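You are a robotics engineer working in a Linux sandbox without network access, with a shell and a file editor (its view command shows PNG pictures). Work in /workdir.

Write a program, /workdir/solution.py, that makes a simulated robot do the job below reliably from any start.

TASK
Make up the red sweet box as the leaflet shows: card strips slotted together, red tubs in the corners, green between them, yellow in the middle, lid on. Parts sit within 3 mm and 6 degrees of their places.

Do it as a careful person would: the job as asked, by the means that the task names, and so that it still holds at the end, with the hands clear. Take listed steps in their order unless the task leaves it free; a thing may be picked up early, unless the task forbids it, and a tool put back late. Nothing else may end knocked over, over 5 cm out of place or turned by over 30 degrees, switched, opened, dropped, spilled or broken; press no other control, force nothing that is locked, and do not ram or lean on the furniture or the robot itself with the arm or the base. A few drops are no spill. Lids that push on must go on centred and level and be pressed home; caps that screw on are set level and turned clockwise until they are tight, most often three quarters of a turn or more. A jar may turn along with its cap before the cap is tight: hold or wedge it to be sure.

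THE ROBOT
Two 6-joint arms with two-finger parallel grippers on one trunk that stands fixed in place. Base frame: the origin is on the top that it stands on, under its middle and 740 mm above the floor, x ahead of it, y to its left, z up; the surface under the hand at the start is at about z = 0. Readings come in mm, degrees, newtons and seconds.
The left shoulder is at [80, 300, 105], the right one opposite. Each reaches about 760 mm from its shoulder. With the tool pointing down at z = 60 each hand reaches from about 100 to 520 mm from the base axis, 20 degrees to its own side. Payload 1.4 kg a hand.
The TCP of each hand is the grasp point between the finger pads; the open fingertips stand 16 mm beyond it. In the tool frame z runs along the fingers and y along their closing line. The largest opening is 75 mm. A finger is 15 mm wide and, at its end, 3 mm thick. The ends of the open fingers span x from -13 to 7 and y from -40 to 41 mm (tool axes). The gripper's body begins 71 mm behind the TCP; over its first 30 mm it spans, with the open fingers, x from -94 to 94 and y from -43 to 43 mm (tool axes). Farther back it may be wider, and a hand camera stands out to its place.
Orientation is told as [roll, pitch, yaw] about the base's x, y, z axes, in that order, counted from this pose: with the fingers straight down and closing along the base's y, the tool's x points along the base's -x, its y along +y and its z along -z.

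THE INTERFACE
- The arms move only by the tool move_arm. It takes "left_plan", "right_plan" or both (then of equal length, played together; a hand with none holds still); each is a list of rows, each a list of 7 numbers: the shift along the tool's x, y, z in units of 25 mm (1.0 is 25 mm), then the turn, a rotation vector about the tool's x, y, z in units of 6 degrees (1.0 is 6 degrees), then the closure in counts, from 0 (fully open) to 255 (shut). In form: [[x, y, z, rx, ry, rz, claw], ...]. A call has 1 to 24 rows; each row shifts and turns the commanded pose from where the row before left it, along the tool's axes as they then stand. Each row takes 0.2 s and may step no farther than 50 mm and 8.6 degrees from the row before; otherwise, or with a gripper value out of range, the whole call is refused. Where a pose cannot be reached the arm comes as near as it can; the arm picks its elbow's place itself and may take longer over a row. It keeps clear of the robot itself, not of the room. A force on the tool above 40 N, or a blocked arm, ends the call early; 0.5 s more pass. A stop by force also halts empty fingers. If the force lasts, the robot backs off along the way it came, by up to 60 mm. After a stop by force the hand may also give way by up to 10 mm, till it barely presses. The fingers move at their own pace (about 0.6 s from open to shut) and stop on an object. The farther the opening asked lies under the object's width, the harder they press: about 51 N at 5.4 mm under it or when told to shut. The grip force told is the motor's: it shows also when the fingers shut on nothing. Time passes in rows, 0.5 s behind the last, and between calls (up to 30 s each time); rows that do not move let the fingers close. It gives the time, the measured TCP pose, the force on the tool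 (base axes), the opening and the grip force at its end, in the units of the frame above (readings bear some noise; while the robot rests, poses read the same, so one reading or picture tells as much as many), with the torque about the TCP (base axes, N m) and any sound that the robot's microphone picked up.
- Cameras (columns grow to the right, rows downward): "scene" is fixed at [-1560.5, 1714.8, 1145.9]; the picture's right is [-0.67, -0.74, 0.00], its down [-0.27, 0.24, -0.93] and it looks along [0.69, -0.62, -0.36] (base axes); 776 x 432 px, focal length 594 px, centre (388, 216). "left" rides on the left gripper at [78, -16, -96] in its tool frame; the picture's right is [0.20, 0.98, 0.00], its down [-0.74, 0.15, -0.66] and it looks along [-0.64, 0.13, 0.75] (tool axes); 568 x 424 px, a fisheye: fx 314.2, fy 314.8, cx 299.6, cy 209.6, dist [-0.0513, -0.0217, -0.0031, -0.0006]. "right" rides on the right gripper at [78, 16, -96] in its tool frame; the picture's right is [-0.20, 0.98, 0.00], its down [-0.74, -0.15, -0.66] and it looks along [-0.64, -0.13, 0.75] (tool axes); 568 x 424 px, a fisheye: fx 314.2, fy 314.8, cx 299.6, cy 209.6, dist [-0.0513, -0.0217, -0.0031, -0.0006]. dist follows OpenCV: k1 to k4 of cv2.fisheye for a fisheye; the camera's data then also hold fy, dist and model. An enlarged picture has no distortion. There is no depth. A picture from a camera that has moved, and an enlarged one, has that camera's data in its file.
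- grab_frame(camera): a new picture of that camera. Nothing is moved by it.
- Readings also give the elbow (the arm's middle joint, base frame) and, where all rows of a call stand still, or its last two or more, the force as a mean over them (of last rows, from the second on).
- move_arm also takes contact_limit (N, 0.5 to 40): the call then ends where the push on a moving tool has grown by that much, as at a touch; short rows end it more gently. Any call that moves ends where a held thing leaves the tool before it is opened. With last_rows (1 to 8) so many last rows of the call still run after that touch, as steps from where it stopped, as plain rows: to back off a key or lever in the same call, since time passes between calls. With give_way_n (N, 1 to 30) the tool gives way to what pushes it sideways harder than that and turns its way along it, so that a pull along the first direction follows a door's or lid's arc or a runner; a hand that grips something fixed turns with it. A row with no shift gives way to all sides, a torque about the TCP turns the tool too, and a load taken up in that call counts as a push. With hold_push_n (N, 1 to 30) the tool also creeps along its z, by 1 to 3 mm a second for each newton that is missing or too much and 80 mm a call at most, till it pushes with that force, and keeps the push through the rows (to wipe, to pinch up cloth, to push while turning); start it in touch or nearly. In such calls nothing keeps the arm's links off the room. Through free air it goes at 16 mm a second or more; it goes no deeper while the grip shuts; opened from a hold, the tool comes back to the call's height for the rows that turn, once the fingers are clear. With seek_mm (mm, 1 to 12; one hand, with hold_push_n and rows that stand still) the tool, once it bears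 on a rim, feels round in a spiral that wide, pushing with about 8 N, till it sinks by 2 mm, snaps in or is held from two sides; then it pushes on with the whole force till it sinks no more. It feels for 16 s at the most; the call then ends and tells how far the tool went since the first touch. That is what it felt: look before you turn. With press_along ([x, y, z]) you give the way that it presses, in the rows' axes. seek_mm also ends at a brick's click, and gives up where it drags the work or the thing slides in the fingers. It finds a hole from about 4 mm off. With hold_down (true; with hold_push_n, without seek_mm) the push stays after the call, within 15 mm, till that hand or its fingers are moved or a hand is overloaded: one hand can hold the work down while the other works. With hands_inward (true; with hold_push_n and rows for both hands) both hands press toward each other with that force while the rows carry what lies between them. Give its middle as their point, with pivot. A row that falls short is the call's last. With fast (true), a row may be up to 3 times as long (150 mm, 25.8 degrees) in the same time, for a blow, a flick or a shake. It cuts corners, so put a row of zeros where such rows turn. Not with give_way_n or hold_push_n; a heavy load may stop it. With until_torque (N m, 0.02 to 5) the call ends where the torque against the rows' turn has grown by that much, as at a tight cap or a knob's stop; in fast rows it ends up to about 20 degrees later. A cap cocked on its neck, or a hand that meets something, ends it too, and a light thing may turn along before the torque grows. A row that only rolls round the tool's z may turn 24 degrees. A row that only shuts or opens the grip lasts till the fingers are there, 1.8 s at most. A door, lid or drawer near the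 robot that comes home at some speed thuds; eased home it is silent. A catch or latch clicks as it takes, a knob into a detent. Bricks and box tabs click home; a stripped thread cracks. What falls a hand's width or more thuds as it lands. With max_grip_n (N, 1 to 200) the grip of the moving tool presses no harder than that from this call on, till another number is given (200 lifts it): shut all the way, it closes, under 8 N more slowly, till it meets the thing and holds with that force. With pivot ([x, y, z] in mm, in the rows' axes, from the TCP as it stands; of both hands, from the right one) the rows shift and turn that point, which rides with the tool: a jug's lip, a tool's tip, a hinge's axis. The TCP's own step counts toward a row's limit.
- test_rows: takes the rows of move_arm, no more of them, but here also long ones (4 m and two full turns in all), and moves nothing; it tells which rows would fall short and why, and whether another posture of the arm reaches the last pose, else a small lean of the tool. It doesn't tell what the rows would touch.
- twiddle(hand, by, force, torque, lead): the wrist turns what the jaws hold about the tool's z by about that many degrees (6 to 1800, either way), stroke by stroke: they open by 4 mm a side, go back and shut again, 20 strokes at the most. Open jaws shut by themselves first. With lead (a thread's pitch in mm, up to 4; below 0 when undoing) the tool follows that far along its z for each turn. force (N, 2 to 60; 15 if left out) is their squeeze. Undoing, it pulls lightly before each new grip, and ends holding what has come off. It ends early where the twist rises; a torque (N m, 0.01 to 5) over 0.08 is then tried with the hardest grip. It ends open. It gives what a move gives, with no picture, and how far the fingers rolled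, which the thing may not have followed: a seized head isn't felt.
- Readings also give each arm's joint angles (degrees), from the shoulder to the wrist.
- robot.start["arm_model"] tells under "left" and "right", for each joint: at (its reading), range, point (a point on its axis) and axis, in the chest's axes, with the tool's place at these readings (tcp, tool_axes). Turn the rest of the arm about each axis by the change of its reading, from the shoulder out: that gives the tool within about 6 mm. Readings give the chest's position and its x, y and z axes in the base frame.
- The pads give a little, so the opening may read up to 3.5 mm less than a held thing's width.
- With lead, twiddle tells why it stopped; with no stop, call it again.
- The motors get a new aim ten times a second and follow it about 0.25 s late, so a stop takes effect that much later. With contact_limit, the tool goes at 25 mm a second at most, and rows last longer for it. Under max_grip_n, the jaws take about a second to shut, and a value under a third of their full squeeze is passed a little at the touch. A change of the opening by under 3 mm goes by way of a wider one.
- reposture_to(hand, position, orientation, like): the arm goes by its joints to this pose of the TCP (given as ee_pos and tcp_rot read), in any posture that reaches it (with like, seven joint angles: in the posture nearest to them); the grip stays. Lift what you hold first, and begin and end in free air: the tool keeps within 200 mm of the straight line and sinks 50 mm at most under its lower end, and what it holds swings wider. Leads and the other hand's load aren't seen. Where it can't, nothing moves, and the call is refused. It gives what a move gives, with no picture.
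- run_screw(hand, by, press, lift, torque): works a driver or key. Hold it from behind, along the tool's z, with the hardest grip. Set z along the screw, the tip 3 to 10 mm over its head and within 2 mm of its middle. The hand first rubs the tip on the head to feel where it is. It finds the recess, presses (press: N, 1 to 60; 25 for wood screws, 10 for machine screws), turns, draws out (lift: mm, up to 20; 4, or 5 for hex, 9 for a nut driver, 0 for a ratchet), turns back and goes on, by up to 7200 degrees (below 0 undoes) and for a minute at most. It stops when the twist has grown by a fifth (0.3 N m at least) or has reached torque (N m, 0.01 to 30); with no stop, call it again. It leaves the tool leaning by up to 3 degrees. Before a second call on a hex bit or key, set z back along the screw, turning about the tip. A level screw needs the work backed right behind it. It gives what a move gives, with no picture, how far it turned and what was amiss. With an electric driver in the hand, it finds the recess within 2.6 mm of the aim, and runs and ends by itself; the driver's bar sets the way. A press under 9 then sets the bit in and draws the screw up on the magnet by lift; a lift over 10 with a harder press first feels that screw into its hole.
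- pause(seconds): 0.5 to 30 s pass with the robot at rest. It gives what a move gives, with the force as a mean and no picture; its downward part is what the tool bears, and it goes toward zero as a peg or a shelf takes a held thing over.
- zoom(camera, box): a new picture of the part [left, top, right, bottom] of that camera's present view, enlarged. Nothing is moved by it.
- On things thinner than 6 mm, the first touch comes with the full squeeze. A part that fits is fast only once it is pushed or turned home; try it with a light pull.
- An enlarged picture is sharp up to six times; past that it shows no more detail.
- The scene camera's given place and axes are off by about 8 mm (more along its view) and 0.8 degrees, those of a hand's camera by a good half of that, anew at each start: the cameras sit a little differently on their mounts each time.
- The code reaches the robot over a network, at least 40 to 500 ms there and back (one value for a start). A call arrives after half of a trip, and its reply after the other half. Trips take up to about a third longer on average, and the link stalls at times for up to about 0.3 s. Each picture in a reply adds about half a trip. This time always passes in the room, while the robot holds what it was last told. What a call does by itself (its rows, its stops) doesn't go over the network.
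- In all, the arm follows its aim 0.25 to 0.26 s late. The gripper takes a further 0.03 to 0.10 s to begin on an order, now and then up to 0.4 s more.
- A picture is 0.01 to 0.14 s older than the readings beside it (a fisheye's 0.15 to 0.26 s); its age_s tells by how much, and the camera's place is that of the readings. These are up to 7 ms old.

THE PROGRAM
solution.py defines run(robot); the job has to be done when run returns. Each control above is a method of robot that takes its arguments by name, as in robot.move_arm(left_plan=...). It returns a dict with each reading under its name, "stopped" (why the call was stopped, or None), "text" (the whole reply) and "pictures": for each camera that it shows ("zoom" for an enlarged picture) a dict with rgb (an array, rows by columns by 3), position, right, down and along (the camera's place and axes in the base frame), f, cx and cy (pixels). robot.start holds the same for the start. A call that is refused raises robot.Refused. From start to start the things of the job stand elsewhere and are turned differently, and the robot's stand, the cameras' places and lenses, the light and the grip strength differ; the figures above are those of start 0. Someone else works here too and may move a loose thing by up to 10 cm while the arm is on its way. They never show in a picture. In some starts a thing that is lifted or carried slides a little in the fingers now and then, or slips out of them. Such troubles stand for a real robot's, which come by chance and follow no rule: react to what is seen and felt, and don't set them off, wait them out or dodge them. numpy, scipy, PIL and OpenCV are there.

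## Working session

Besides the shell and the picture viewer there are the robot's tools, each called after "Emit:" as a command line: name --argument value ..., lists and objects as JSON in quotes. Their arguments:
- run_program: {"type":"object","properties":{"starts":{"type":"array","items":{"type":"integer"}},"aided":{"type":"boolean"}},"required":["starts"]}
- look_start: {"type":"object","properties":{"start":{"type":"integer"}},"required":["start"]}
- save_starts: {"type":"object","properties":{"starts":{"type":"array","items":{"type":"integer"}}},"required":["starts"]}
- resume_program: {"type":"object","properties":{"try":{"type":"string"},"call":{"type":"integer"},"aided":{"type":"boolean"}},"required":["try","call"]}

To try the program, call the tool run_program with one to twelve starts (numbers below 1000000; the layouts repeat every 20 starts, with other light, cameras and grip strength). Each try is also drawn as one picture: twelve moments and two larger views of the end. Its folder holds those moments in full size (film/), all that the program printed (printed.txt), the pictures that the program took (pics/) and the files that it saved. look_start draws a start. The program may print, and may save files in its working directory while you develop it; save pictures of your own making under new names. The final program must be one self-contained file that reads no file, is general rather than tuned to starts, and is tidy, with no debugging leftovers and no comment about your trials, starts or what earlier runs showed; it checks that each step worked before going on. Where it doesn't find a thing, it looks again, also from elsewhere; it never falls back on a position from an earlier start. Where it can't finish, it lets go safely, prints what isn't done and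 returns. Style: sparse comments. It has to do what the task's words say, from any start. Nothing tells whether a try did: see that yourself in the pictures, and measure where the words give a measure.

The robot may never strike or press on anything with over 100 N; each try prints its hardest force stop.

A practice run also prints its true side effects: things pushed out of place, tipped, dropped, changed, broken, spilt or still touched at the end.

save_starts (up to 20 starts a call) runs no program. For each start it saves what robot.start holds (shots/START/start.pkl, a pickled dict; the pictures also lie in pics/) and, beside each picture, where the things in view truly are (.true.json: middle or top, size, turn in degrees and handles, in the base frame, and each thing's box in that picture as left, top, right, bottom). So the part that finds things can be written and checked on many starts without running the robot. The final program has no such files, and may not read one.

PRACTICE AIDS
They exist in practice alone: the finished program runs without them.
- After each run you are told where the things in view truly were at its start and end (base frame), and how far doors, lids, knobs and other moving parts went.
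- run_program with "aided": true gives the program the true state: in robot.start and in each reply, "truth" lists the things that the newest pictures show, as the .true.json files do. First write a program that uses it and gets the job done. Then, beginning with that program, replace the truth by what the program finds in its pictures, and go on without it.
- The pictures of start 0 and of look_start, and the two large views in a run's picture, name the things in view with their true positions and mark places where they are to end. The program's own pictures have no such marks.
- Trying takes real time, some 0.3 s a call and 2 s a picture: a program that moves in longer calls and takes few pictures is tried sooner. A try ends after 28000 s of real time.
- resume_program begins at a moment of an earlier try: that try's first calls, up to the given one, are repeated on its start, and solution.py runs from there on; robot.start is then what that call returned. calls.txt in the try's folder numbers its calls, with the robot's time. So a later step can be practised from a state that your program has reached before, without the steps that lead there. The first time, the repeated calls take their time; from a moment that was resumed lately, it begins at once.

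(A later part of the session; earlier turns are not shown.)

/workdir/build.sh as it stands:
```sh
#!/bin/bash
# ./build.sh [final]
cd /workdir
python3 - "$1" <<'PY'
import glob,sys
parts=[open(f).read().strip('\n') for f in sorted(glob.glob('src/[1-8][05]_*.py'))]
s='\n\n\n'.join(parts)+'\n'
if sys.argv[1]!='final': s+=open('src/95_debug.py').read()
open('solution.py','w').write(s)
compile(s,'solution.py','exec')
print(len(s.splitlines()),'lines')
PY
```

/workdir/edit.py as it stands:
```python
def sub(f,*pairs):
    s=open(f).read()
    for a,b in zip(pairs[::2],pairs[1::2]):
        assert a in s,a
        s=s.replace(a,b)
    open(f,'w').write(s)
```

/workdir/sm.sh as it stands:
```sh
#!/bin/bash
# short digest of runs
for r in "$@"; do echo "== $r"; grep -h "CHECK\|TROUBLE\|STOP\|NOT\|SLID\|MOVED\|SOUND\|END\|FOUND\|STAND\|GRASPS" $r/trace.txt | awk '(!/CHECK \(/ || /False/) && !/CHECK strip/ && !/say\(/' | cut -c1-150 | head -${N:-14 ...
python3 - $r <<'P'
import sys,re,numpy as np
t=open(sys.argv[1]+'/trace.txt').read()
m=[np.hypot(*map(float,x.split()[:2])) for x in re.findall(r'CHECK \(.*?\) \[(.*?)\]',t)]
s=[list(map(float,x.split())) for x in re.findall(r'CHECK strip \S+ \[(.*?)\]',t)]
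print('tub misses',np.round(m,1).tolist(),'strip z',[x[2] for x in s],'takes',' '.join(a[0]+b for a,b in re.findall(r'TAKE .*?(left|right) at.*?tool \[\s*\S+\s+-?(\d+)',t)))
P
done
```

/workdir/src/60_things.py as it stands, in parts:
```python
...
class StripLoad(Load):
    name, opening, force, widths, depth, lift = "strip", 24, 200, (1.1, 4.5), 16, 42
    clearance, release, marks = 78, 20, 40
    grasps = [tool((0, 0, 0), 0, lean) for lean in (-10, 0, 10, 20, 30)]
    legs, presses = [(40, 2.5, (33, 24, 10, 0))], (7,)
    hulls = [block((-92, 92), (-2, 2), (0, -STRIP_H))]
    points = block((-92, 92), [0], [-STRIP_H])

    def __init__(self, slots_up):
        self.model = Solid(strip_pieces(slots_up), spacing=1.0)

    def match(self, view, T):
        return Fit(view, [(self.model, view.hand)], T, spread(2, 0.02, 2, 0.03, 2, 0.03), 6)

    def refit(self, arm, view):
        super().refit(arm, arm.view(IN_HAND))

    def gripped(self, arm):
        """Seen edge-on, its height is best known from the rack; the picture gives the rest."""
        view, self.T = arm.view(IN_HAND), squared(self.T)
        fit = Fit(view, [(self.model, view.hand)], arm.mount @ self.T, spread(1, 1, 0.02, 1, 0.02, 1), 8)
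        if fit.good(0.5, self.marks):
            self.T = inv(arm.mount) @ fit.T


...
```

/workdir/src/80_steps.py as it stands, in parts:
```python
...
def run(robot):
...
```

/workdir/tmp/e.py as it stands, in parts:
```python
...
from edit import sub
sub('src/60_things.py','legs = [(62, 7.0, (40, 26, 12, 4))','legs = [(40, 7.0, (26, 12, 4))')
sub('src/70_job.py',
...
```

```bash
cd /workdir; N=8 ./sm.sh runs/035_start* | grep -v "CHECK lid" | cut -c1-140;  awk -F'[][]' '{split($2,a," "); if (a[1]>=135 && a[1]<=375) print}' runs/035_start63/trace.txt | grep -v "sight r box 0.[89][0-9]/[0-9]*  " | cut -c1-130 | head -90
```

```text
== runs/035_start63
[190 p49 ] load strip 0.78/131 [-0.4 -0.   0.2 -0.2 -5.5  0.2] SLID
[328 p72 ] TROUBLE the strip does not go into its place
[358 p76 ] FOUND strip [ 387.  -334.7   34.3] tilt 175 truth []
[358 p76 ] GRASPS StrayStrip 55 16.5
[473 p97 ] CHECK (-1, 1) [-0.   0.6 -0.1] False
[566 p115] CHECK (-1, 1) [ 0.1  0.1 -0.1] False
[643 p131] load green tub 0.52/45 [0. 0. 0. 0. 0. 0.] NOT SEEN
[646 p132] load green tub 0.56/48 [0. 0. 0. 0. 0. 0.] NOT SEEN
tub misses [0.4, 0.6, 1.0, 0.1, 0.7, 1.0, 0.6, 0.4, 0.5, 1.2, 0.2, 0.4, 1.1, 0.7, 1.0, 0.4, 0.2, 0.5, 1.4, 0.4] strip z [-0.0, -0.1, 0.1, 0.
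== runs/035_start67
[ 48 p15 ] sight r rack NOT FOUND
[ 51 p16 ] sight r rack NOT FOUND
[ 54 p17 ] sight r rack NOT FOUND
[453 p111] load red tub 0.89/76 [-0.3 -0.  -4.7 -0.3 -0.9  0. ] SLID
[517 p125] STOP stopped in row 14 (right hand): the held thing left the tool; the commanded pose is now the measured one []
[517 p125] TROUBLE the lid has slipped from the fingers
[521 p126] lid NOT FOUND
[524 p127] lid NOT FOUND
tub misses [0.3, 1.0, 0.4, 1.0, 0.4, 0.6, 0.2, 0.6, 0.2, 0.1, 1.1, 0.9, 1.0, 0.3, 0.8, 0.4, 0.6, 0.8] strip z [0.4, 0.4, -0.0, 0.3] takes r2
== runs/035_start68
[597 p123] load red tub 0.83/71 [-2.4  0.  -2.8 -0.2  0.7  0. ] SLID
tub misses [1.2, 0.2, 0.7, 0.9, 0.5, 0.4, 0.4, 0.6, 1.2, 1.2, 0.3, 0.7, 1.1, 0.6, 0.3, 0.5, 0.7, 1.5] strip z [0.3, 0.3, 0.3, 0.7] takes r0 
== runs/035_start69
[313 p71 ] load green tub 0.58/49 [0. 0. 0. 0. 0. 0.] NOT SEEN
tub misses [0.2, 1.0, 0.1, 0.4, 0.2, 0.7, 0.7, 1.1, 0.8, 0.3, 0.9, 0.4, 0.4, 0.4, 0.6, 0.9, 1.3, 0.5] strip z [0.6, 0.1, 0.2, 0.5] takes r0 
== runs/035_start70
[132 p36 ] load strip 0.98/167 [ 0.2 -0.  -2.6 -0.1 -1.7  0. ] SLID
[279 p67 ] load green tub 1.00/84 [-0.1 -0.  -4.8 -0.1 -1.2 -0. ] SLID
tub misses [0.7, 0.6, 0.9, 1.0, 0.5, 0.6, 0.3, 1.1, 0.7, 0.9, 0.6, 1.0, 1.1, 0.2, 0.6, 0.2, 1.2, 1.2] strip z [0.2, 0.1, 0.2, 0.2] takes r0 
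== runs/035_start73
[158 p43 ] load strip 0.99/166 [-0.1 -0.  -2.7 -0.  -0.4  0. ] SLID
[270 p63 ] load green tub 0.57/49 [0. 0. 0. 0. 0. 0.] NOT SEEN
[358 p81 ] load red tub 1.00/80 [-0.  -0.   2.8  0.1  0.  -0. ] SLID
tub misses [0.4, 0.2, 0.3, 0.4, 0.3, 0.2, 0.6, 0.6, 0.8, 0.4, 0.2, 0.4, 0.5, 0.5, 0.1, 0.5, 0.5, 1.1] strip z [0.2, 0.0, -0.3, 0.1] takes r0
== runs/035_start75
tub misses [0.8, 0.4, 0.2, 1.2, 1.1, 0.8, 0.4, 0.6, 1.0, 0.8, 0.3, 0.0, 1.3, 0.7, 0.6, 0.4, 0.4, 1.0] strip z [0.5, 0.2, 0.1, 0.2] takes r10
== runs/035_start83
[264 p64 ] CHECK (-1, 1) [-0.8  1.3  0.2] False
[338 p79 ] CHECK (-1, 1) [-0.3 -0.6  0. ] False
[394 p92 ] load green tub 0.72/62 [ 0.7 -0.1  3.   0.3  0.2 -0. ] SLID
[421 p97 ] CHECK (1, 0) [ 1.8  1.1 -0.4] False
[634 p143] load red tub 0.86/73 [ 0.3 -0.   2.7  0.   0.3  0. ] SLID
[683 p154] load lid 0.98/114 [-2.8 -1.6 -1.9 -0.4  0.5 -0.1] SLID
tub misses [0.9, 1.5, 0.5, 0.7, 0.4, 2.1, 0.9, 0.4, 0.3, 0.0, 0.4, 0.6, 0.8, 0.9, 0.5, 0.9, 0.2, 0.4, 0.2, 0.8, 1.0] strip z [0.1, 0.2, -0.1
== runs/035_start88
[673 p142] load lid 0.99/121 [ 1.2  0.2 -4.3  0.2 -2.   0.2] SLID
tub misses [1.1, 1.2, 0.6, 0.8, 1.3, 1.4, 0.3, 0.6, 0.2, 1.2, 1.0, 1.0, 1.2, 1.1, 1.3, 0.7, 0.7, 0.4] strip z [0.5, -0.0, 0.0, 0.5] takes r0
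== runs/035_start90
tub misses [1.0, 0.5, 0.5, 0.6, 0.5, 0.7, 0.4, 1.1, 0.4, 1.1, 0.4, 0.7, 0.5, 0.9, 0.5, 0.4, 1.4, 0.6] strip z [0.2, -0.2, 0.3, 0.2] takes r0
[136 p36 ] CHECK strip 0.99/79 [ 0.  -0.  -0.1  0.   0.2 -0. ]
[136 p36 ] TAKE strip right at [ 383.1 -362.3   42. ] tool [-1.5 -0.   0. ]
[139 p36 ] grip 24 -> 24.2 0.0 moved [0.1 0.1 0.1 0.  0.  0. ]
[140 p37 ] sight r rack 0.91/163  [ 385.  -317.5   -1.5] change [ 0.9  0.2  0.3 -0.1 -0.1 -0. ]
[141 p37 ] settle 11.0 -> 1.3 in 1
[143 p38 ] sight r rack 0.75/127  [ 384.8 -317.5   -1.5] change [-0.2 -0.5 -0.3 -0.1  0.1 -0. ]
[144 p38 ] grip 0 -> 2.3 59.8 moved [ 0.   0.4  0.5  0.3  0.  -0.2]
[145 p39 ] gripped 0.85/132 [ 0.6  0.2  0.   0.2  0.  -0.3] [-0.7  0.2  0. ]
[151 p41 ] load strip 0.97/147 [ 0.2  0.   0.1  0.1 -0.2 -0. ] 
[157 p41 ] settle 3.1 -> 0.4 in 6
[159 p43 ] load strip 0.99/149 [-0.   0.   0.1  0.   0.  -0. ] 
[164 p43 ] settle 1.3 -> 0.7 in 5
[165 p43 ] push z 72.7 miss [0.4 1.1 2. ] [ 0.1 -0.2 -0.2] F [ 0.1 -0.8  3. ] lag [-0.   0.6  0.7 -0.6 -0.5 -0.3]
[166 p43 ] push z 63.7 miss [-0.4  0.1  0.8] [0.1 0.1 0.3] F [-0.3 -0.3  1.7] lag [-0.1  0.7  0.4 -0.5  0.   0.2]
[167 p43 ] push z 49.7 miss [-0.7  0.2 -0.1] [ 0.  -0.1 -0.2] F [-0.6 -0.7  2.7] lag [-0.1  0.7  0.3 -0.3 -0.5 -0.3]
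[168 p43 ] push z 39.7 miss [ 0.4 -0.8  0.3] [0.  0.  0.1] F [0.8 1.2 1.5] lag [ 0.   0.7  0.4 -0.4 -0.   0.4]
[169 p43 ] push z 32.7 miss [0.1 0.1 5.7] [ 0.  -0.1 -0.1] F [0.6 0.3 5.1] lag [ 0.3  1.   1.2 -1.5  0.   0.1]
[170 p43 ] RELEASE strip tool [92.2  0.  -0. ] load in box [-31.3  -1.   39.6   0.   -0.1]
[171 p43 ] grip 20 -> 20.2 0.0 moved [-0.2 -0.   0.   0.   0.  -0. ]
[175 p44 ] CHECK strip 1.00/91 [-0.   0.   0.1 -0.   0.  -0. ]
[175 p44 ] TAKE strip right at [ 384.2 -333.5   42. ] tool [-1.5 -0.   0. ]
[178 p44 ] grip 24 -> 24.2 0.0 moved [-0.8  0.   0.2 -0.1 -0.4  0. ]
[179 p45 ] sight r rack 0.98/129  [ 385.3 -318.5   -1.5] change [ 0.9  0.3 -0.   0.2 -0.1 -0.1]
[180 p45 ] settle 10.0 -> 0.9 in 1
[182 p46 ] sight r rack 0.88/113  [ 385.2 -318.6   -1.5] change [-0.  -0.3 -0.6  0.  -0.   0. ]
[183 p46 ] grip 0 -> 2.1 59.5 moved [-0.2 -0.1  0.1 -0.1 -0.  -0. ]
[184 p47 ] gripped 0.87/139 [-0.2  0.   0.   0.8 -0.   0.1] [1.  0.  1.5]
[190 p49 ] load strip 0.78/131 [-0.4 -0.   0.2 -0.2 -5.5  0.2] SLID
[196 p49 ] settle 5.0 -> 1.2 in 6
[198 p51 ] load strip 0.90/151 [-0.4 -0.  -1.3 -0.   1.1  0. ] 
[202 p51 ] settle 2.0 -> 0.6 in 4
[203 p51 ] push z 75.5 miss [-0.2  1.3  0.3] [ 0.  -0.2 -0.1] F [1.4 0.7 2.1] lag [-0.1  0.6  0.5 -0.4 -0.5  0.2]
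[204 p51 ] push z 66.5 miss [ 0.6 -1.3  0.3] [ 0.   0.2 -0. ] F [3.4 2.7 1.1] lag [-0.2 -0.   0.5 -0.5  0.4  0.1]
[205 p51 ] push z 52.5 miss [-0.3  1.3  0.5] [-0.1 -0.1 -0.2] F [3.  0.6 2.1] lag [ 0.2  0.5  0.7 -0.6 -0.5  0.4]
[206 p51 ] push z 42.5 miss [ 0.7 -0.4  4.7] [ 0.1  0.  -0. ] F [5.7 4.  4.3] lag [-0.2  0.4  1.3 -1.4  0.5  0.5]
[207 p51 ] push z 42.7 miss [0.6 1.6 4.2] [ 0.4 -0.6 -0.2] F [4.3 5.2 1.9] lag [-0.3 -0.1  0.7 -0.5  0.1 -0.2]
[208 p51 ] push z 42.3 miss [-1.  -1.7  4.7] [-0.1 -0.2 -0.2] F [-5.5 -4.9 -0.9] lag [ 0.4  1.3 -0.5 -0.2  0.7  0.8]
[209 p51 ] push z 42.5 miss [2.3 1.  4.8] [ 0.3 -0.4 -0.2] F [6.2 3.7 2.1] lag [ 0.2 -0.6  1.6 -1.1  0.7  0.7]
[210 p51 ] push z 42.5 miss [-2.  -1.3  4.7] [-0.3  0.1 -0.3] F [-7.2 -4.1 -1.3] lag [-0.3  1.1 -0.2 -0.6  0.6  0. ]
[219 p54 ] load strip 0.87/144 [-0.2 -0.   0.  -0.  -0.1  0. ] 
[225 p54 ] settle 4.1 -> 1.9 in 6
[227 p56 ] load strip 0.90/149 [ 0.  -0.  -0.1 -0.   0.  -0. ] 
[232 p56 ] settle 1.8 -> 0.6 in 5
[233 p56 ] push z 75.6 miss [ 0.5 -0.7  0.3] [-0.1 -0.   0.1] F [2.4 1.7 1.9] lag [-0.1  0.6  0.5 -0.4 -0.  -0. ]
[234 p56 ] push z 66.6 miss [-0.   1.4  3. ] [-0.3  0.2 -0.2] F [ 0.7 -1.2  2.3] lag [ 0.2  0.8  0.6 -0.5  0.  -0. ]
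[235 p56 ] push z 52.6 miss [ 1.  -0.2  8.1] [0.1 0.8 0.1] F [2.5 1.3 5.5] lag [ 0.   0.8  1.4 -1.5  0.6  0.2]
[236 p56 ] push z 52.8 miss [ 0.7 -1.8  7.3] [-0.   0.7 -0. ] F [ 1.8 -2.7  5. ] lag [ 0.8  1.2  1.1 -1.4  1.2  1. ]
[237 p56 ] push z 52.3 miss [1.4 2.3 7.4] [0.1 1.1 0.2] F [3.2 1.5 6.1] lag [-0.   0.6  1.7 -1.5  1.7 -0.4]
[238 p56 ] push z 52.5 miss [-2.   0.8  6.7] [ 0.1  1.1 -0. ] F [-6.3 -5.   2.5] lag [ 0.5  1.5 -0.2 -0.9  1.6  0.6]
[239 p56 ] push z 52.6 miss [3.4 1.1 7.4] [-0.7  1.3 -0. ] F [ 6.5 -0.9  4.4] lag [ 0.7 -0.1  1.1 -0.5  1.5  0.7]
[248 p59 ] load strip 0.94/156 [-0.1 -0.   0.1 -0.  -0.  -0. ] 
[254 p59 ] settle 3.7 -> 2.2 in 6
[256 p61 ] load strip 0.93/154 [ 0.2 -0.  -0.1 -0.   0.2 -0. ] 
[262 p61 ] settle 2.8 -> 1.7 in 6
[264 p63 ] load strip 0.95/158 [ 0.1 -0.   0.  -0.   0.  -0. ] 
[269 p63 ] settle 1.8 -> 0.5 in 5
[270 p63 ] push z 75.5 miss [-1.1  0.1 -0.5] [-0.1  0.  -0.1] F [4.9 3.7 1.7] lag [ 0.1 -0.6  0.2 -0.4  0.  -0.2]
[271 p63 ] push z 66.5 miss [0.1 0.  2.3] [-0.  0.  0.] F [2.5 3.3 1.2] lag [-0.1 -0.   0.9 -0.9 -0.  -0. ]
[272 p63 ] push z 52.5 miss [-0.5  0.3 -0.1] [-0.   0.1 -0.1] F [3.2 3.  1.2] lag [-0.1 -0.   0.4 -0.4 -0.   0. ]
[273 p63 ] push z 42.5 miss [ 0.4 -0.4  4.7] [-0.1  0.1  0.1] F [0.9 0.7 3.8] lag [-0.   0.6  1.5 -1.6 -0.   0.1]
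[274 p63 ] push z 42.8 miss [0.6 2.1 4.7] [ 0.2 -0.3 -0. ] F [4.4 3.7 2.9] lag [-0.4 -0.5  1.4 -1.2  0.2 -0.4]
[275 p63 ] push z 42.3 miss [-0.6 -1.6  4.9] [ 0.2 -0.1 -0.2] F [-3.8 -4.2  1.5] lag [ 0.4  1.5 -0.7 -0.7  0.5  0.7]
[276 p63 ] push z 42.5 miss [2.1 1.4 5.2] [ 0.5 -0.3 -0.2] F [6.9 3.8 3.4] lag [-0.  -0.4  1.4 -0.9 -0.1  0.6]
[277 p63 ] push z 42.6 miss [-2.4 -1.2  5. ] [-0.1  0.1 -0.1] F [-7.1 -3.5 -1. ] lag [-0.4  1.3 -0.5 -0.4 -0.1 -0.4]
[286 p66 ] load strip 0.92/152 [-0.  -0.  -0.1 -0.   0.2 -0. ] 
[292 p66 ] settle 2.0 -> 2.1 in 6
[294 p68 ] load strip 0.93/153 [-0. -0.  0. -0.  0. -0.] 
[295 p68 ] settle 1.7 -> 0.5 in 1
[296 p68 ] push z 75.6 miss [ 0.1 -0.9  0.9] [0.1 0.1 0.1] F [2.3 1.4 1.8] lag [-0.2  0.7  0.4 -0.5 -0.5  0.1]
[297 p68 ] push z 66.6 miss [-0.2  0.3  2.1] [-0.2  0.  -0.1] F [ 0.8 -0.2  2.1] lag [ 0.2  0.8  0.5 -0.5  0.5  0.4]
[298 p68 ] push z 52.6 miss [-1.4  0.8  2.4] [-0.2  0.2 -0.5] F [-0.6 -0.5  2.2] lag [-0.1  0.9  0.3 -0.4  0.1  0.3]
[299 p68 ] push z 42.6 miss [-0.6  0.1  4.2] [-0.2  0.1 -0.4] F [-1.3 -0.5  3.8] lag [-0.2  1.1  0.7 -1.   0.5  0.8]
[300 p68 ] push z 42.8 miss [-0.9 -1.   3.8] [ 0.2 -0.2 -0.6] F [-5.3 -4.4  0.6] lag [ 0.4  0.8  0.3 -1.5 -0.1  1.1]
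[301 p68 ] push z 42.4 miss [-0.2  2.2  4.9] [-0.4  0.1 -0.4] F [5.2 2.1 4.7] lag [-0.6 -0.2  1.  -1.  -0.2 -0.1]
[302 p68 ] push z 42.6 miss [-3.1 -0.2  3.8] [ 0.3 -0.1 -0.3] F [-6.2 -2.3  1.4] lag [-0.3  1.1 -0.3 -1.2 -0.5  0.6]
[303 p68 ] push z 42.6 miss [1.2 1.5 4.7] [-0.9  0.1 -0.5] F [6.1 0.9 4.4] lag [ 0.1 -0.   0.6 -0.3 -0.2  0.6]
[312 p71 ] load strip 0.94/155 [-0.1 -0.   0.1 -0.  -0.1 -0. ] 
[316 p71 ] settle 2.4 -> 0.5 in 4
[317 p71 ] push z 75.5 miss [-0.3  0.1 -0.1] [-0.3 -0.1  0.1] F [9.  7.3 2.6] lag [ 0.  -0.7  0.6 -0.6 -0.4 -0. ]
[318 p71 ] push z 66.5 miss [-1.1 -0.2 -1.1] [-0.3  0.3 -0. ] F [5.  3.5 1.4] lag [ 0.1 -0.8  0.4 -0.6  0.5 -0. ]
[319 p71 ] push z 52.5 miss [-0.3 -0.7 -1.2] [-0.3  0.2 -0. ] F [1.3 1.9 1.4] lag [-0.  -0.1  0.5 -0.6  0.   0. ]
[320 p71 ] push z 42.5 miss [-0.8  0.8  4.7] [-0.2  0.2 -0.2] F [6.1 4.6 6.1] lag [-0.1 -0.1  1.7 -1.8 -0.   0.3]
[321 p71 ] push z 42.7 miss [0.1 1.3 4.2] [ 0.3 -0.2 -0.2] F [4.8 5.  3.2] lag [-0.4 -0.3  0.9 -0.8  0.  -0.3]
[322 p71 ] push z 42.3 miss [-1.5 -2.1  4.1] [-0.1  0.  -0.2] F [-5.  -4.4 -1. ] lag [ 0.4  1.3 -0.7 -0.1  0.   0.7]
[323 p71 ] push z 42.5 miss [1.6 0.4 4.1] [ 0.6 -0.5 -0.2] F [6.1 4.1 2.5] lag [ 0.1 -0.   0.4 -0.2  0.   0.7]
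[324 p71 ] push z 42.5 miss [-3.1 -1.7  4. ] [ 0.1 -0.1 -0.1] F [-6.7 -4.7 -0.3] lag [-0.3  1.8 -1.5  0.5  0.1 -0.3]
[328 p72 ] TROUBLE the strip does not go into its place
[336 p72 ] settle 13.9 -> 1.6 in 6
[337 p72 ] push z 56.5 miss [0.9 0.7 3.5] [-0.1 -0.2 -0.2] F [2.3 0.2 3.3] lag [ 0.2  0.7  0.8 -0.8 -0.5 -0.1]
[338 p72 ] push z 52.5 miss [ 1.  -1.1  6.8] [ 0.  -0.3  0.2] F [2.2 0.2 7.1] lag [-0.2  0.8  1.4 -1.4  0.2  0.1]
```

```bash
cd /workdir && python3 - <<'E'
from edit import sub
sub('src/60_things.py',"legs, presses = [(40, 2.5, (33, 24, 10, 0))], (7,)","legs, presses = [(40, 2.5, (33, 24, 10, 4))], (7,)")
E
./build.sh; awk -F'[][]' '{split($2,a," "); if (a[1]>=510) print}' runs/035_start67/trace.txt | grep -v "push z\|settle" | cut -c1-130 | head -30; python3 - <<'E'
import subprocess
subprocess.run('python3 pv.py 3 0.5 035_start63:131 035_start69:71 035_start73:63',shell=True)
E
```

```text
2226 lines
[514 p125] lid 1.00/125 [ 358.  -378.9    2. ] change [ 0.3  1.2  0.1  0.2 -0.   0.4]
[515 p125] grip 0 -> 27.0 36.4 moved [ 0.   0.4  1.6 -0.1  0.  -0. ]
[517 p125] STOP stopped in row 14 (right hand): the held thing left the tool; the commanded pose is now the measured one []
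[517 p125] TROUBLE the lid has slipped from the fingers
[518 p125] grip 75 -> 75.0 0.0 moved [ 0.7  0.1 -1.7 -0.  -0.1 -0. ]
[521 p126] lid NOT FOUND
[524 p127] lid NOT FOUND
[527 p128] lid NOT FOUND
[530 p129] lid NOT FOUND
[533 p130] lid 0.96/114 [ 405.5 -306.3   10.8] change [  45.3 -382.8  -11.2    5.6    1.3   25.9]
[533 p130] TAKE lid right at [ 405.5 -306.3   10.8] tool [-4.2 17.1  5.2]
[536 p130] grip 50 -> 50.0 0.2 moved [ 0.8  0.1  0.5 -0.2 -0.4 -0.3]
[537 p131] lid 1.00/127 [ 406.5 -304.    12.3] change [ 2.   1.7  1.3  0.  -0.2  0.2]
[542 p132] lid 1.00/125 [ 406.3 -303.1   12.2] change [ 0.2  0.9 -0.2 -0.   0.2  0.2]
[543 p132] grip 0 -> 27.2 36.1 moved [ 0.1 -0.1 -0.   0.  -0.   0.1]
[547 p133] load lid 0.95/115 [ 0.4  0.5  0.1  0.5 -0.2  0.1] 
[547 p133] sight r box 0.91/141  [349.8  75.2   1.6] change [ 0.1  0.3 -0.1 -0.1 -0.2  0.2]
[554 p134] load lid 0.97/117 [ 0. -0.  0.  0.  0.  0.] 
[554 p134] sight r box 0.88/136  [349.7  75.1   1.5] change [ 1.  -0.8  0.1  0.  -0.1 -0.1]
[563 p135] load lid 0.98/118 [ 0.  0. -0.  0. -0. -0.] 
[563 p135] sight r box 0.95/109  [349.7  75.    1.5] change [ 0.5 -0.1  0.1  0.1 -0.  -0.2]
[566 p136] load lid 0.98/119 [ 0.  0. -0.  0.  0.  0.] 
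[566 p136] sight r box 0.94/113  [349.6  75.    1.5] change [ 0.1  0.   0.2  0.  -0.  -0. ]
[573 p136] RELEASE lid tool [61.5 20.9 -0.4] load in box [ 2.   1.3 22.6  1.1 -1. ]
[574 p136] grip 50 -> 50.2 0.2 moved [ 0.4  1.   0.3 -0.   0.1 -0.1]
[576 p137] sight r box 1.00/75  [349.5  74.5   1.5] change [-0.2 -0.7 -0.3 -0.   0.   0.1]
[576 p137] lid 1.00/123 [349.7  75.   22.3] change [-0.1 -0.1  0.3 -0.3  0.2  0.1]
[576 p137] CHECK lid [ 0.2  0.5  0.3 -0.3  0.2  0.1]
[579 p137] left offsets [-0.4  0.9 -0.1 -1.1  1.6 -1. ] footing [ 1.1 -0.2 -0.9] tip [-1.2 -0.6 -0.3  0.2  0.   0. ]
[579 p137] right offsets [ 0.8  1.2 -0.1 -3.3 -0.4  1.2] footing [ 2.1 -0.  -1.5] tip [-1.1 -0.2 -0.4  0.1  0.2  0. ]
```

View /workdir/tmp/a.jpg

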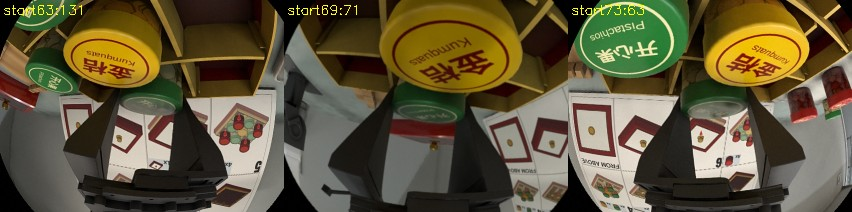

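Emit:
run_program --starts '[60,61,62,64,65,66,71,72,74,76,77,78]'

```text
start 60: the program ran to its end; ended at 835 s after 534 calls; force stops 0; side effects: none; picture: runs/036_start60/film.png
truly, at the start (base frame, mm): 
truly, at the end (base frame, mm): red sweet box middle [334.0, -40.0, 20.0], turned -90.0 degrees; slotted card strip middle [334.0, -9.0, 23.0], turned 0.0 degrees; slotted card strip middle [334.0, -72.0, 23.0], turned 0.0 degrees; slotted card strip middle [366.0, -41.0, 23.0], turned 90.0 degrees; slotted card strip middle [303.0, -41.0, 23.0], turned 90.0 degrees; pistachio tub middle [397.0, -41.0, 33.0], turned -162.0 degrees; red date tub middle [272.0, 23.0, 33.0], turned 168.0 degrees; red date tub middle [398.0, -104.0, 33.0], turned 15.0 degrees; kumquat tub middle [334.0, -40.0, 33.0], turned -133.0 degrees; pistachio tub middle [334.0, 23.0, 33.0], turned -102.0 degrees; red date tub middle [396.0, 23.0, 33.0], turned -3.0 degrees; pistachio tub middle [270.0, -41.0, 33.0], turned 121.0 degrees; pistachio tub middle [334.0, -103.0, 33.0], turned -144.0 degrees; red date tub middle [271.0, -104.0, 33.0], turned 168.0 degrees; sweet box lid middle [334.0, -40.0, 58.0], turned 0.0 degrees; strip rack middle [402.0, -246.0, 10.0], turned -103.0 degrees
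The box is made up.

start 61: the program ran to its end; ended at 829 s after 545 calls; force stops 0; side effects: none; picture: runs/036_start61/film.png
truly, at the start (base frame, mm): 
truly, at the end (base frame, mm): red sweet box middle [322.0, -53.0, 20.0], turned -94.0 degrees; slotted card strip middle [324.0, -21.0, 23.0], turned -4.0 degrees; slotted card strip middle [319.0, -84.0, 23.0], turned -4.0 degrees; slotted card strip middle [353.0, -55.0, 23.0], turned 86.0 degrees; slotted card strip middle [290.0, -50.0, 23.0], turned 86.0 degrees; pistachio tub middle [325.0, 10.0, 33.0], turned 153.0 degrees; red date tub middle [389.0, 5.0, 33.0], turned -127.0 degrees; red date tub middle [381.0, -121.0, 33.0], turned -175.0 degrees; kumquat tub middle [322.0, -53.0, 33.0], turned -122.0 degrees; pistachio tub middle [259.0, -48.0, 33.0], turned -79.0 degrees; red date tub middle [254.0, -112.0, 33.0], turned 176.0 degrees; pistachio tub middle [317.0, -116.0, 33.0], turned -143.0 degrees; pistachio tub middle [384.0, -56.0, 33.0], turned -134.0 degrees; red date tub middle [264.0, 14.0, 33.0], turned -103.0 degrees; sweet box lid middle [321.0, -52.0, 58.0], turned -4.0 degrees; strip rack middle [309.0, -262.0, 10.0], turned -88.0 degrees
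The box is made up.

start 62: the program ran to its end; ended at 993 s after 569 calls; force stops 0; side effects: none; picture: runs/036_start62/film.png
truly, at the start (base frame, mm): 
truly, at the end (base frame, mm): red sweet box middle [244.0, -110.0, 20.0], turned -91.0 degrees; slotted card strip middle [245.0, -79.0, 23.0], turned -1.0 degrees; slotted card strip middle [243.0, -141.0, 23.0], turned -1.0 degrees; slotted card strip middle [276.0, -111.0, 23.0], turned 89.0 degrees; slotted card strip middle [213.0, -109.0, 23.0], turned 89.0 degrees; pistachio tub middle [246.0, -47.0, 33.0], turned -106.0 degrees; red date tub middle [309.0, -48.0, 33.0], turned -117.0 degrees; kumquat tub middle [244.0, -110.0, 33.0], turned -134.0 degrees; pistachio tub middle [244.0, -173.0, 33.0], turned -104.0 degrees; red date tub middle [181.0, -172.0, 33.0], turned -83.0 degrees; pistachio tub middle [181.0, -108.0, 33.0], turned -119.0 degrees; pistachio tub middle [308.0, -111.0, 33.0], turned -90.0 degrees; red date tub middle [181.0, -45.0, 33.0], turned -14.0 degrees; sweet box lid middle [243.0, -111.0, 58.0], turned -1.0 degrees; strip rack middle [276.0, -307.0, 10.0], turned -97.0 degrees; white tub tray middle [261.0, 170.0, 7.0], turned -91.0 degrees
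The box is made up.

start 64: the program ran to its end; ended at 909 s after 592 calls; force stops 0; side effects: none; picture: runs/036_start64/film.png
truly, at the start (base frame, mm): red sweet box middle [347.0, 2.0, 20.0], turned -94.0 degrees; slotted card strip middle [370.0, -150.0, 25.0], turned 0.0 degrees; slotted card strip middle [370.0, -180.0, 25.0], turned 0.0 degrees; slotted card strip middle [370.0, -210.0, 25.0], turned 0.0 degrees; slotted card strip middle [370.0, -240.0, 25.0], turned 0.0 degrees; pistachio tub middle [291.0, 364.0, 35.0], turned -115.0 degrees; red date tub middle [291.0, 280.0, 35.0], turned -68.0 degrees; red date tub middle [291.0, 196.0, 35.0], turned -71.0 degrees; kumquat tub middle [375.0, 364.0, 35.0], turned -74.0 degrees; pistachio tub middle [375.0, 280.0, 35.0], turned -77.0 degrees; red date tub middle [375.0, 196.0, 35.0], turned -80.0 degrees; pistachio tub middle [463.0, 379.0, 35.0], turned 30.0 degrees; pistachio tub middle [459.0, 280.0, 35.0], turned -86.0 degrees; red date tub middle [459.0, 196.0, 35.0], turned -89.0 degrees; sweet box lid middle [378.0, -410.0, 36.0], turned -108.0 degrees; white tub tray middle [375.0, 280.0, 7.0], turned -90.0 degrees
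truly, at the end (base frame, mm): red sweet box middle [347.0, 2.0, 20.0], turned -94.0 degrees; slotted card strip middle [349.0, 34.0, 23.0], turned -4.0 degrees; slotted card strip middle [344.0, -29.0, 23.0], turned -4.0 degrees; slotted card strip middle [378.0, 0.0, 23.0], turned 86.0 degrees; slotted card strip middle [315.0, 4.0, 23.0], turned 86.0 degrees; pistachio tub middle [284.0, 7.0, 33.0], turned -152.0 degrees; red date tub middle [289.0, 70.0, 33.0], turned -39.0 degrees; red date tub middle [279.0, -56.0, 33.0], turned -178.0 degrees; kumquat tub middle [347.0, 2.0, 33.0], turned -124.0 degrees; pistachio tub middle [342.0, -61.0, 33.0], turned -127.0 degrees; red date tub middle [414.0, 60.0, 33.0], turned -7.0 degrees; pistachio tub middle [352.0, 66.0, 33.0], turned -3.0 degrees; pistachio tub middle [409.0, -3.0, 33.0], turned -123.0 degrees; red date tub middle [405.0, -65.0, 33.0], turned -138.0 degrees; sweet box lid middle [346.0, 3.0, 58.0], turned -4.0 degrees; white tub tray middle [375.0, 280.0, 7.0], turned -90.0 degrees
The box is made up.

start 65: the program ran to its end; ended at 1080 s after 560 calls; force stops 0; side effects: none; picture: runs/036_start65/film.png
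truly, at the start (base frame, mm): red sweet box middle [262.0, -104.0, 20.0], turned -90.0 degrees; slotted card strip middle [255.0, -265.0, 25.0], turned -9.0 degrees; slotted card strip middle [250.0, -295.0, 25.0], turned -9.0 degrees; slotted card strip middle [246.0, -324.0, 25.0], turned -9.0 degrees; slotted card strip middle [241.0, -354.0, 25.0], turned -9.0 degrees; pistachio tub middle [178.0, 253.0, 35.0], turned -110.0 degrees; red date tub middle [185.0, 169.0, 35.0], turned -63.0 degrees; red date tub middle [192.0, 85.0, 35.0], turned -66.0 degrees; kumquat tub middle [261.0, 260.0, 35.0], turned -69.0 degrees; pistachio tub middle [269.0, 176.0, 35.0], turned -72.0 degrees; red date tub middle [276.0, 93.0, 35.0], turned -75.0 degrees; pistachio tub middle [345.0, 267.0, 35.0], turned -78.0 degrees; pistachio tub middle [352.0, 184.0, 35.0], turned -81.0 degrees; red date tub middle [359.0, 100.0, 35.0], turned -84.0 degrees; sweet box lid middle [280.0, -510.0, 36.0], turned -90.0 degrees; strip rack middle [248.0, -309.0, 10.0], turned -99.0 degrees
truly, at the end (base frame, mm): red sweet box middle [262.0, -104.0, 20.0], turned -90.0 degrees; slotted card strip middle [263.0, -72.0, 23.0], turned 0.0 degrees; slotted card strip middle [262.0, -135.0, 23.0], turned 0.0 degrees; slotted card strip middle [294.0, -103.0, 23.0], turned 90.0 degrees; slotted card strip middle [231.0, -104.0, 23.0], turned 90.0 degrees; pistachio tub middle [262.0, -42.0, 33.0], turned -97.0 degrees; red date tub middle [326.0, -167.0, 33.0], turned 163.0 degrees; red date tub middle [199.0, -41.0, 33.0], turned 12.0 degrees; kumquat tub middle [262.0, -103.0, 33.0], turned -125.0 degrees; pistachio tub middle [263.0, -167.0, 33.0], turned -95.0 degrees; red date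 tub middle [200.0, -167.0, 33.0], turned -74.0 degrees; pistachio tub middle [326.0, -103.0, 33.0], turned -122.0 degrees; pistachio tub middle [199.0, -104.0, 33.0], turned -88.0 degrees; red date tub middle [326.0, -41.0, 33.0], turned -95.0 degrees; sweet box lid middle [263.0, -104.0, 58.0], turned 0.0 degrees; strip rack middle [248.0, -309.0, 10.0], turned -99.0 degrees
The box is made up.

start 66: the program ran to its end; ended at 989 s after 580 calls; force stops 0; side effects: none; picture: runs/036_start66/film.png
truly, at the start (base frame, mm): red sweet box middle [297.0, -51.0, 20.0], turned -87.0 degrees; slotted card strip middle [282.0, -216.0, 25.0], turned 5.0 degrees; slotted card strip middle [285.0, -246.0, 25.0], turned 5.0 degrees; slotted card strip middle [287.0, -276.0, 25.0], turned 5.0 degrees; slotted card strip middle [290.0, -306.0, 25.0], turned 5.0 degrees; pistachio tub middle [230.0, 318.0, 35.0], turned -117.0 degrees; red date tub middle [227.0, 234.0, 35.0], turned -70.0 degrees; red date tub middle [224.0, 150.0, 35.0], turned -73.0 degrees; kumquat tub middle [314.0, 315.0, 35.0], turned -76.0 degrees; pistachio tub middle [311.0, 231.0, 35.0], turned -79.0 degrees; red date tub middle [308.0, 147.0, 35.0], turned -82.0 degrees; pistachio tub middle [398.0, 312.0, 35.0], turned -85.0 degrees; pistachio tub middle [395.0, 228.0, 35.0], turned -88.0 degrees; red date tub middle [384.0, 156.0, 35.0], turned -7.0 degrees; sweet box lid middle [425.0, -523.0, 36.0], turned -96.0 degrees; white tub tray middle [311.0, 231.0, 7.0], turned -92.0 degrees
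truly, at the end (base frame, mm): red sweet box middle [297.0, -51.0, 20.0], turned -87.0 degrees; slotted card strip middle [295.0, -20.0, 23.0], turned 3.0 degrees; slotted card strip middle [298.0, -82.0, 23.0], turned 3.0 degrees; slotted card strip middle [328.0, -50.0, 23.0], turned 93.0 degrees; slotted card strip middle [265.0, -53.0, 23.0], turned 93.0 degrees; pistachio tub middle [293.0, 12.0, 33.0], turned 157.0 degrees; red date tub middle [355.0, 15.0, 33.0], turned -22.0 degrees; red date tub middle [230.0, 8.0, 33.0], turned 9.0 degrees; kumquat tub middle [297.0, -51.0, 33.0], turned -130.0 degrees; pistachio tub middle [299.0, -114.0, 33.0], turned -132.0 degrees; red date tub middle [364.0, -111.0, 33.0], turned -90.0 degrees; pistachio tub middle [360.0, -47.0, 33.0], turned -127.0 degrees; pistachio tub middle [233.0, -54.0, 33.0], turned -117.0 degrees; red date tub middle [238.0, -117.0, 33.0], turned -105.0 degrees; sweet box lid middle [297.0, -51.0, 58.0], turned 3.0 degrees; strip rack middle [286.0, -261.0, 10.0], turned -85.0 degrees
The box is made up.

start 71: the program ran to its end; ended at 1124 s after 716 calls; force stops 0; side effects: none; picture: runs/036_start71/film.png
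truly, at the start (base frame, mm): 
truly, at the end (base frame, mm): red sweet box middle [324.0, -47.0, 20.0], turned -90.0 degrees; slotted card strip middle [324.0, -16.0, 23.0], turned 0.0 degrees; slotted card strip middle [324.0, -79.0, 23.0], turned 0.0 degrees; slotted card strip middle [356.0, -47.0, 23.0], turned 90.0 degrees; slotted card strip middle [293.0, -47.0, 23.0], turned 90.0 degrees; pistachio tub middle [324.0, -110.0, 33.0], turned -170.0 degrees; red date tub middle [387.0, 16.0, 33.0], turned 11.0 degrees; red date tub middle [261.0, 15.0, 33.0], turned 12.0 degrees; kumquat tub middle [325.0, -47.0, 33.0], turned -130.0 degrees; pistachio tub middle [261.0, -47.0, 33.0], turned -111.0 degrees; red date tub middle [387.0, -110.0, 33.0], turned -91.0 degrees; pistachio tub middle [388.0, -46.0, 33.0], turned -127.0 degrees; pistachio tub middle [324.0, 16.0, 33.0], turned -106.0 degrees; red date tub middle [261.0, -111.0, 33.0], turned 170.0 degrees; sweet box lid middle [325.0, -47.0, 58.0], turned 0.0 degrees; strip rack middle [348.0, -258.0, 10.0], turned -89.0 degrees
The box is made up.

start 72: the program ran to its end; ended at 809 s after 565 calls; force stops 0; side effects: none; picture: runs/036_start72/film.png
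truly, at the start (base frame, mm): 
truly, at the end (base frame, mm): red sweet box middle [303.0, -51.0, 20.0], turned -95.0 degrees; slotted card strip middle [306.0, -19.0, 23.0], turned -6.0 degrees; slotted card strip middle [300.0, -82.0, 23.0], turned -6.0 degrees; slotted card strip middle [335.0, -54.0, 23.0], turned 85.0 degrees; slotted card strip middle [272.0, -47.0, 23.0], turned 84.0 degrees; pistachio tub middle [309.0, 12.0, 33.0], turned -59.0 degrees; red date tub middle [236.0, -108.0, 33.0], turned 150.0 degrees; red date tub middle [360.0, -120.0, 33.0], turned -177.0 degrees; kumquat tub middle [304.0, -51.0, 33.0], turned -138.0 degrees; pistachio tub middle [297.0, -113.0, 33.0], turned -108.0 degrees; red date tub middle [246.0, 18.0, 33.0], turned -177.0 degrees; pistachio tub middle [366.0, -57.0, 33.0], turned -135.0 degrees; pistachio tub middle [241.0, -44.0, 33.0], turned -127.0 degrees; sweet box lid middle [303.0, -51.0, 58.0], turned -5.0 degrees; strip rack middle [292.0, -264.0, 10.0], turned -84.0 degrees; white tub tray middle [325.0, 230.0, 7.0], turned -90.0 degrees
The box is made up.

start 74: the program ran to its end; ended at 865 s after 597 calls; force stops 0; side effects: none; picture: runs/036_start74/film.png
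truly, at the start (base frame, mm): red sweet box middle [220.0, -140.0, 20.0], turned -89.0 degrees; slotted card strip middle [243.0, -303.0, 25.0], turned 14.0 degrees; slotted card strip middle [250.0, -332.0, 25.0], turned 14.0 degrees; slotted card strip middle [257.0, -361.0, 25.0], turned 14.0 degrees; slotted card strip middle [265.0, -390.0, 25.0], turned 14.0 degrees; pistachio tub middle [186.0, 212.0, 35.0], turned -117.0 degrees; red date tub middle [183.0, 128.0, 35.0], turned -70.0 degrees; red date tub middle [180.0, 44.0, 35.0], turned -73.0 degrees; kumquat tub middle [270.0, 209.0, 35.0], turned -76.0 degrees; pistachio tub middle [267.0, 125.0, 35.0], turned -79.0 degrees; red date tub middle [264.0, 41.0, 35.0], turned -82.0 degrees; pistachio tub middle [352.0, 221.0, 35.0], turned 11.0 degrees; pistachio tub middle [351.0, 122.0, 35.0], turned -88.0 degrees; red date tub middle [348.0, 38.0, 35.0], turned -91.0 degrees; sweet box lid middle [340.0, -604.0, 36.0], turned -60.0 degrees; sweet set leaflet middle [519.0, -146.0, 133.0], turned -91.0 degrees
truly, at the end (base frame, mm): red sweet box middle [220.0, -140.0, 20.0], turned -89.0 degrees; slotted card strip middle [220.0, -109.0, 23.0], turned 1.0 degrees; slotted card strip middle [221.0, -172.0, 23.0], turned 1.0 degrees; slotted card strip middle [252.0, -140.0, 23.0], turned 91.0 degrees; slotted card strip middle [189.0, -141.0, 23.0], turned 91.0 degrees; pistachio tub middle [219.0, -77.0, 33.0], turned -174.0 degrees; red date tub middle [282.0, -76.0, 33.0], turned -82.0 degrees; red date tub middle [159.0, -203.0, 33.0], turned -164.0 degrees; kumquat tub middle [221.0, -141.0, 33.0], turned -100.0 degrees; pistachio tub middle [221.0, -202.0, 33.0], turned -46.0 degrees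; red date tub middle [156.0, -78.0, 33.0], turned -8.0 degrees; pistachio tub middle [283.0, -138.0, 33.0], turned -22.0 degrees; pistachio tub middle [157.0, -141.0, 33.0], turned -88.0 degrees; red date tub middle [284.0, -202.0, 33.0], turned 178.0 degrees; sweet box lid middle [220.0, -140.0, 58.0], turned 1.0 degrees; strip rack middle [254.0, -347.0, 10.0], turned -76.0 degrees
The box is made up.

start 76: the program ran to its end; ended at 924 s after 661 calls; force stops 0; side effects: none; picture: runs/036_start76/film.png
truly, at the start (base frame, mm): 
truly, at the end (base frame, mm): red sweet box middle [329.0, -49.0, 20.0], turned -98.0 degrees; slotted card strip middle [333.0, -17.0, 23.0], turned -8.0 degrees; slotted card strip middle [324.0, -80.0, 23.0], turned -8.0 degrees; slotted card strip middle [360.0, -53.0, 23.0], turned 82.0 degrees; slotted card strip middle [298.0, -44.0, 23.0], turned 82.0 degrees; pistachio tub middle [319.0, -111.0, 33.0], turned 160.0 degrees; red date tub middle [258.0, -104.0, 33.0], turned 149.0 degrees; red date tub middle [383.0, -120.0, 33.0], turned 179.0 degrees; kumquat tub middle [329.0, -48.0, 33.0], turned -41.0 degrees; pistachio tub middle [392.0, -57.0, 33.0], turned -97.0 degrees; red date tub middle [275.0, 22.0, 33.0], turned -25.0 degrees; pistachio tub middle [337.0, 14.0, 33.0], turned 166.0 degrees; pistachio tub middle [265.0, -40.0, 33.0], turned -39.0 degrees; red date tub middle [400.0, 6.0, 33.0], turned -15.0 degrees; sweet box lid middle [328.0, -48.0, 58.0], turned -8.0 degrees; strip rack middle [322.0, -258.0, 10.0], turned -91.0 degrees
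The box is made up.

start 77: the program ran to its end; ended at 971 s after 551 calls; force stops 0; side effects: none; picture: runs/036_start77/film.png
truly, at the start (base frame, mm): 
truly, at the end (base frame, mm): red sweet box middle [240.0, -91.0, 20.0], turned -94.0 degrees; slotted card strip middle [242.0, -59.0, 23.0], turned -4.0 degrees; slotted card strip middle [237.0, -122.0, 23.0], turned -4.0 degrees; slotted card strip middle [272.0, -93.0, 23.0], turned 86.0 degrees; slotted card strip middle [209.0, -88.0, 23.0], turned 86.0 degrees; pistachio tub middle [244.0, -27.0, 33.0], turned -106.0 degrees; red date tub middle [308.0, -32.0, 33.0], turned -114.0 degrees; red date tub middle [298.0, -158.0, 33.0], turned -174.0 degrees; kumquat tub middle [240.0, -91.0, 33.0], turned -132.0 degrees; pistachio tub middle [303.0, -95.0, 33.0], turned -78.0 degrees; red date tub middle [181.0, -23.0, 33.0], turned -3.0 degrees; pistachio tub middle [236.0, -153.0, 33.0], turned -139.0 degrees; pistachio tub middle [177.0, -86.0, 33.0], turned 171.0 degrees; red date tub middle [172.0, -149.0, 33.0], turned 168.0 degrees; sweet box lid middle [240.0, -90.0, 58.0], turned -4.0 degrees; strip rack middle [297.0, -297.0, 10.0], turned -80.0 degrees
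The box is made up.

start 78: the program ran to its end; ended at 928 s after 537 calls; force stops 0; side effects: none; picture: runs/036_start78/film.png
truly, at the start (base frame, mm): 
truly, at the end (base frame, mm): red sweet box middle [328.0, 2.0, 20.0], turned -93.0 degrees; slotted card strip middle [329.0, 34.0, 23.0], turned -3.0 degrees; slotted card strip middle [327.0, -29.0, 23.0], turned -3.0 degrees; slotted card strip middle [360.0, 1.0, 23.0], turned 87.0 degrees; slotted card strip middle [297.0, 4.0, 23.0], turned 87.0 degrees; red date tub middle [263.0, -58.0, 33.0], turned -173.0 degrees; kumquat tub middle [328.0, 3.0, 33.0], turned -108.0 degrees; pistachio tub middle [325.0, -60.0, 33.0], turned -123.0 degrees; red date tub middle [388.0, -64.0, 33.0], turned -126.0 degrees; pistachio tub middle [331.0, 65.0, 33.0], turned -141.0 degrees; pistachio tub middle [391.0, -1.0, 33.0], turned -120.0 degrees; red date tub middle [395.0, 62.0, 33.0], turned -44.0 degrees; sweet box lid middle [328.0, 2.0, 58.0], turned -3.0 degrees; white tub tray middle [373.0, 266.0, 7.0], turned -87.0 degrees; strip rack middle [360.0, -214.0, 10.0], turned -97.0 degrees
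The box is made up.
```

```bash
cd /workdir; cp -r src tmp/src_036; grep -H "TROUBLE\|STOP\|MOVED\|SOUND\|False\|FOUND \(strip\|red\|green\|yellow\)" runs/036*/trace.txt | sed 's/runs.036_//; s/.trace.txt//' | cut -c1-150; python3 - <<'E'
import glob,re,numpy as np
for f in sorted(glob.glob('runs/036*/trace.txt')):
    t=open(f).read()
    m=[np.hypot(*map(float,x.split()[:2])) for x in re.findall(r'CHECK \(.*?\) \[(.*?)\]',t)]
    print(f[9:16],'last nine max %.1f'%max(m[-9:]),'slid',t.count('SLID'),'takes',t.count('TAKE'),end='; ')
E
```

```text
start64:[332 p74 ] CHECK (0, 1) [-1.5 -1.   0.4] False
start64:[435 p98 ] CHECK (-1, -1) [-1.4 -0.9  0.1] False
start65:[316 p72 ] STOP stopped in row 15 (left hand): the held thing left the tool; the commanded pose is now the measured one []
start65:[316 p72 ] TROUBLE the green tub has slipped from the fingers
start65:[330 p76 ] STOP stopped in row 15 (left hand): the held thing left the tool; the commanded pose is now the measured one []
start65:[330 p76 ] TROUBLE the green tub has slipped from the fingers
start71:[253 p60 ] CHECK (0, 0) [-1.6  1.4 -0.2] False
start71:[359 p83 ] STOP stopped in row 15 (left hand): the held thing left the tool; the commanded pose is now the measured one []
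start71:[359 p83 ] TROUBLE the green tub has slipped from the fingers
start71:[371 p86 ] STOP stopped in row 13 (left hand): the held thing left the tool; the commanded pose is now the measured one []
start71:[371 p86 ] TROUBLE the green tub has slipped from the fingers
start71:[462 p106] STOP stopped in row 14 (right hand): the held thing left the tool; the commanded pose is now the measured one []
start71:[462 p106] TROUBLE the red tub has slipped from the fingers
start76:[527 p119] CHECK (1, 1) [-0.9 -2.   0.2] False
start60 last nine max 1.2 slid 1 takes 14; start61 last nine max 1.2 slid 2 takes 14; start62 last nine max 2.1 slid 0 takes 14; start64 last nine max 0.9 slid 2 takes 16; start65 last nine max 1.4 slid 1 takes 16; start66 last nine max 0.9 slid 1 takes 14; start71 last nine max 1.1 slid 0 takes 18; start72 last nine max 0.9 slid 0 takes 14; start74 last nine max 1.2 slid 1 takes 14; start76 last nine max 1.4 slid 0 takes 15; start77 last nine max 1.2 slid 2 takes 14; start78 last nine max 1.9 slid 1 takes 14; 
```

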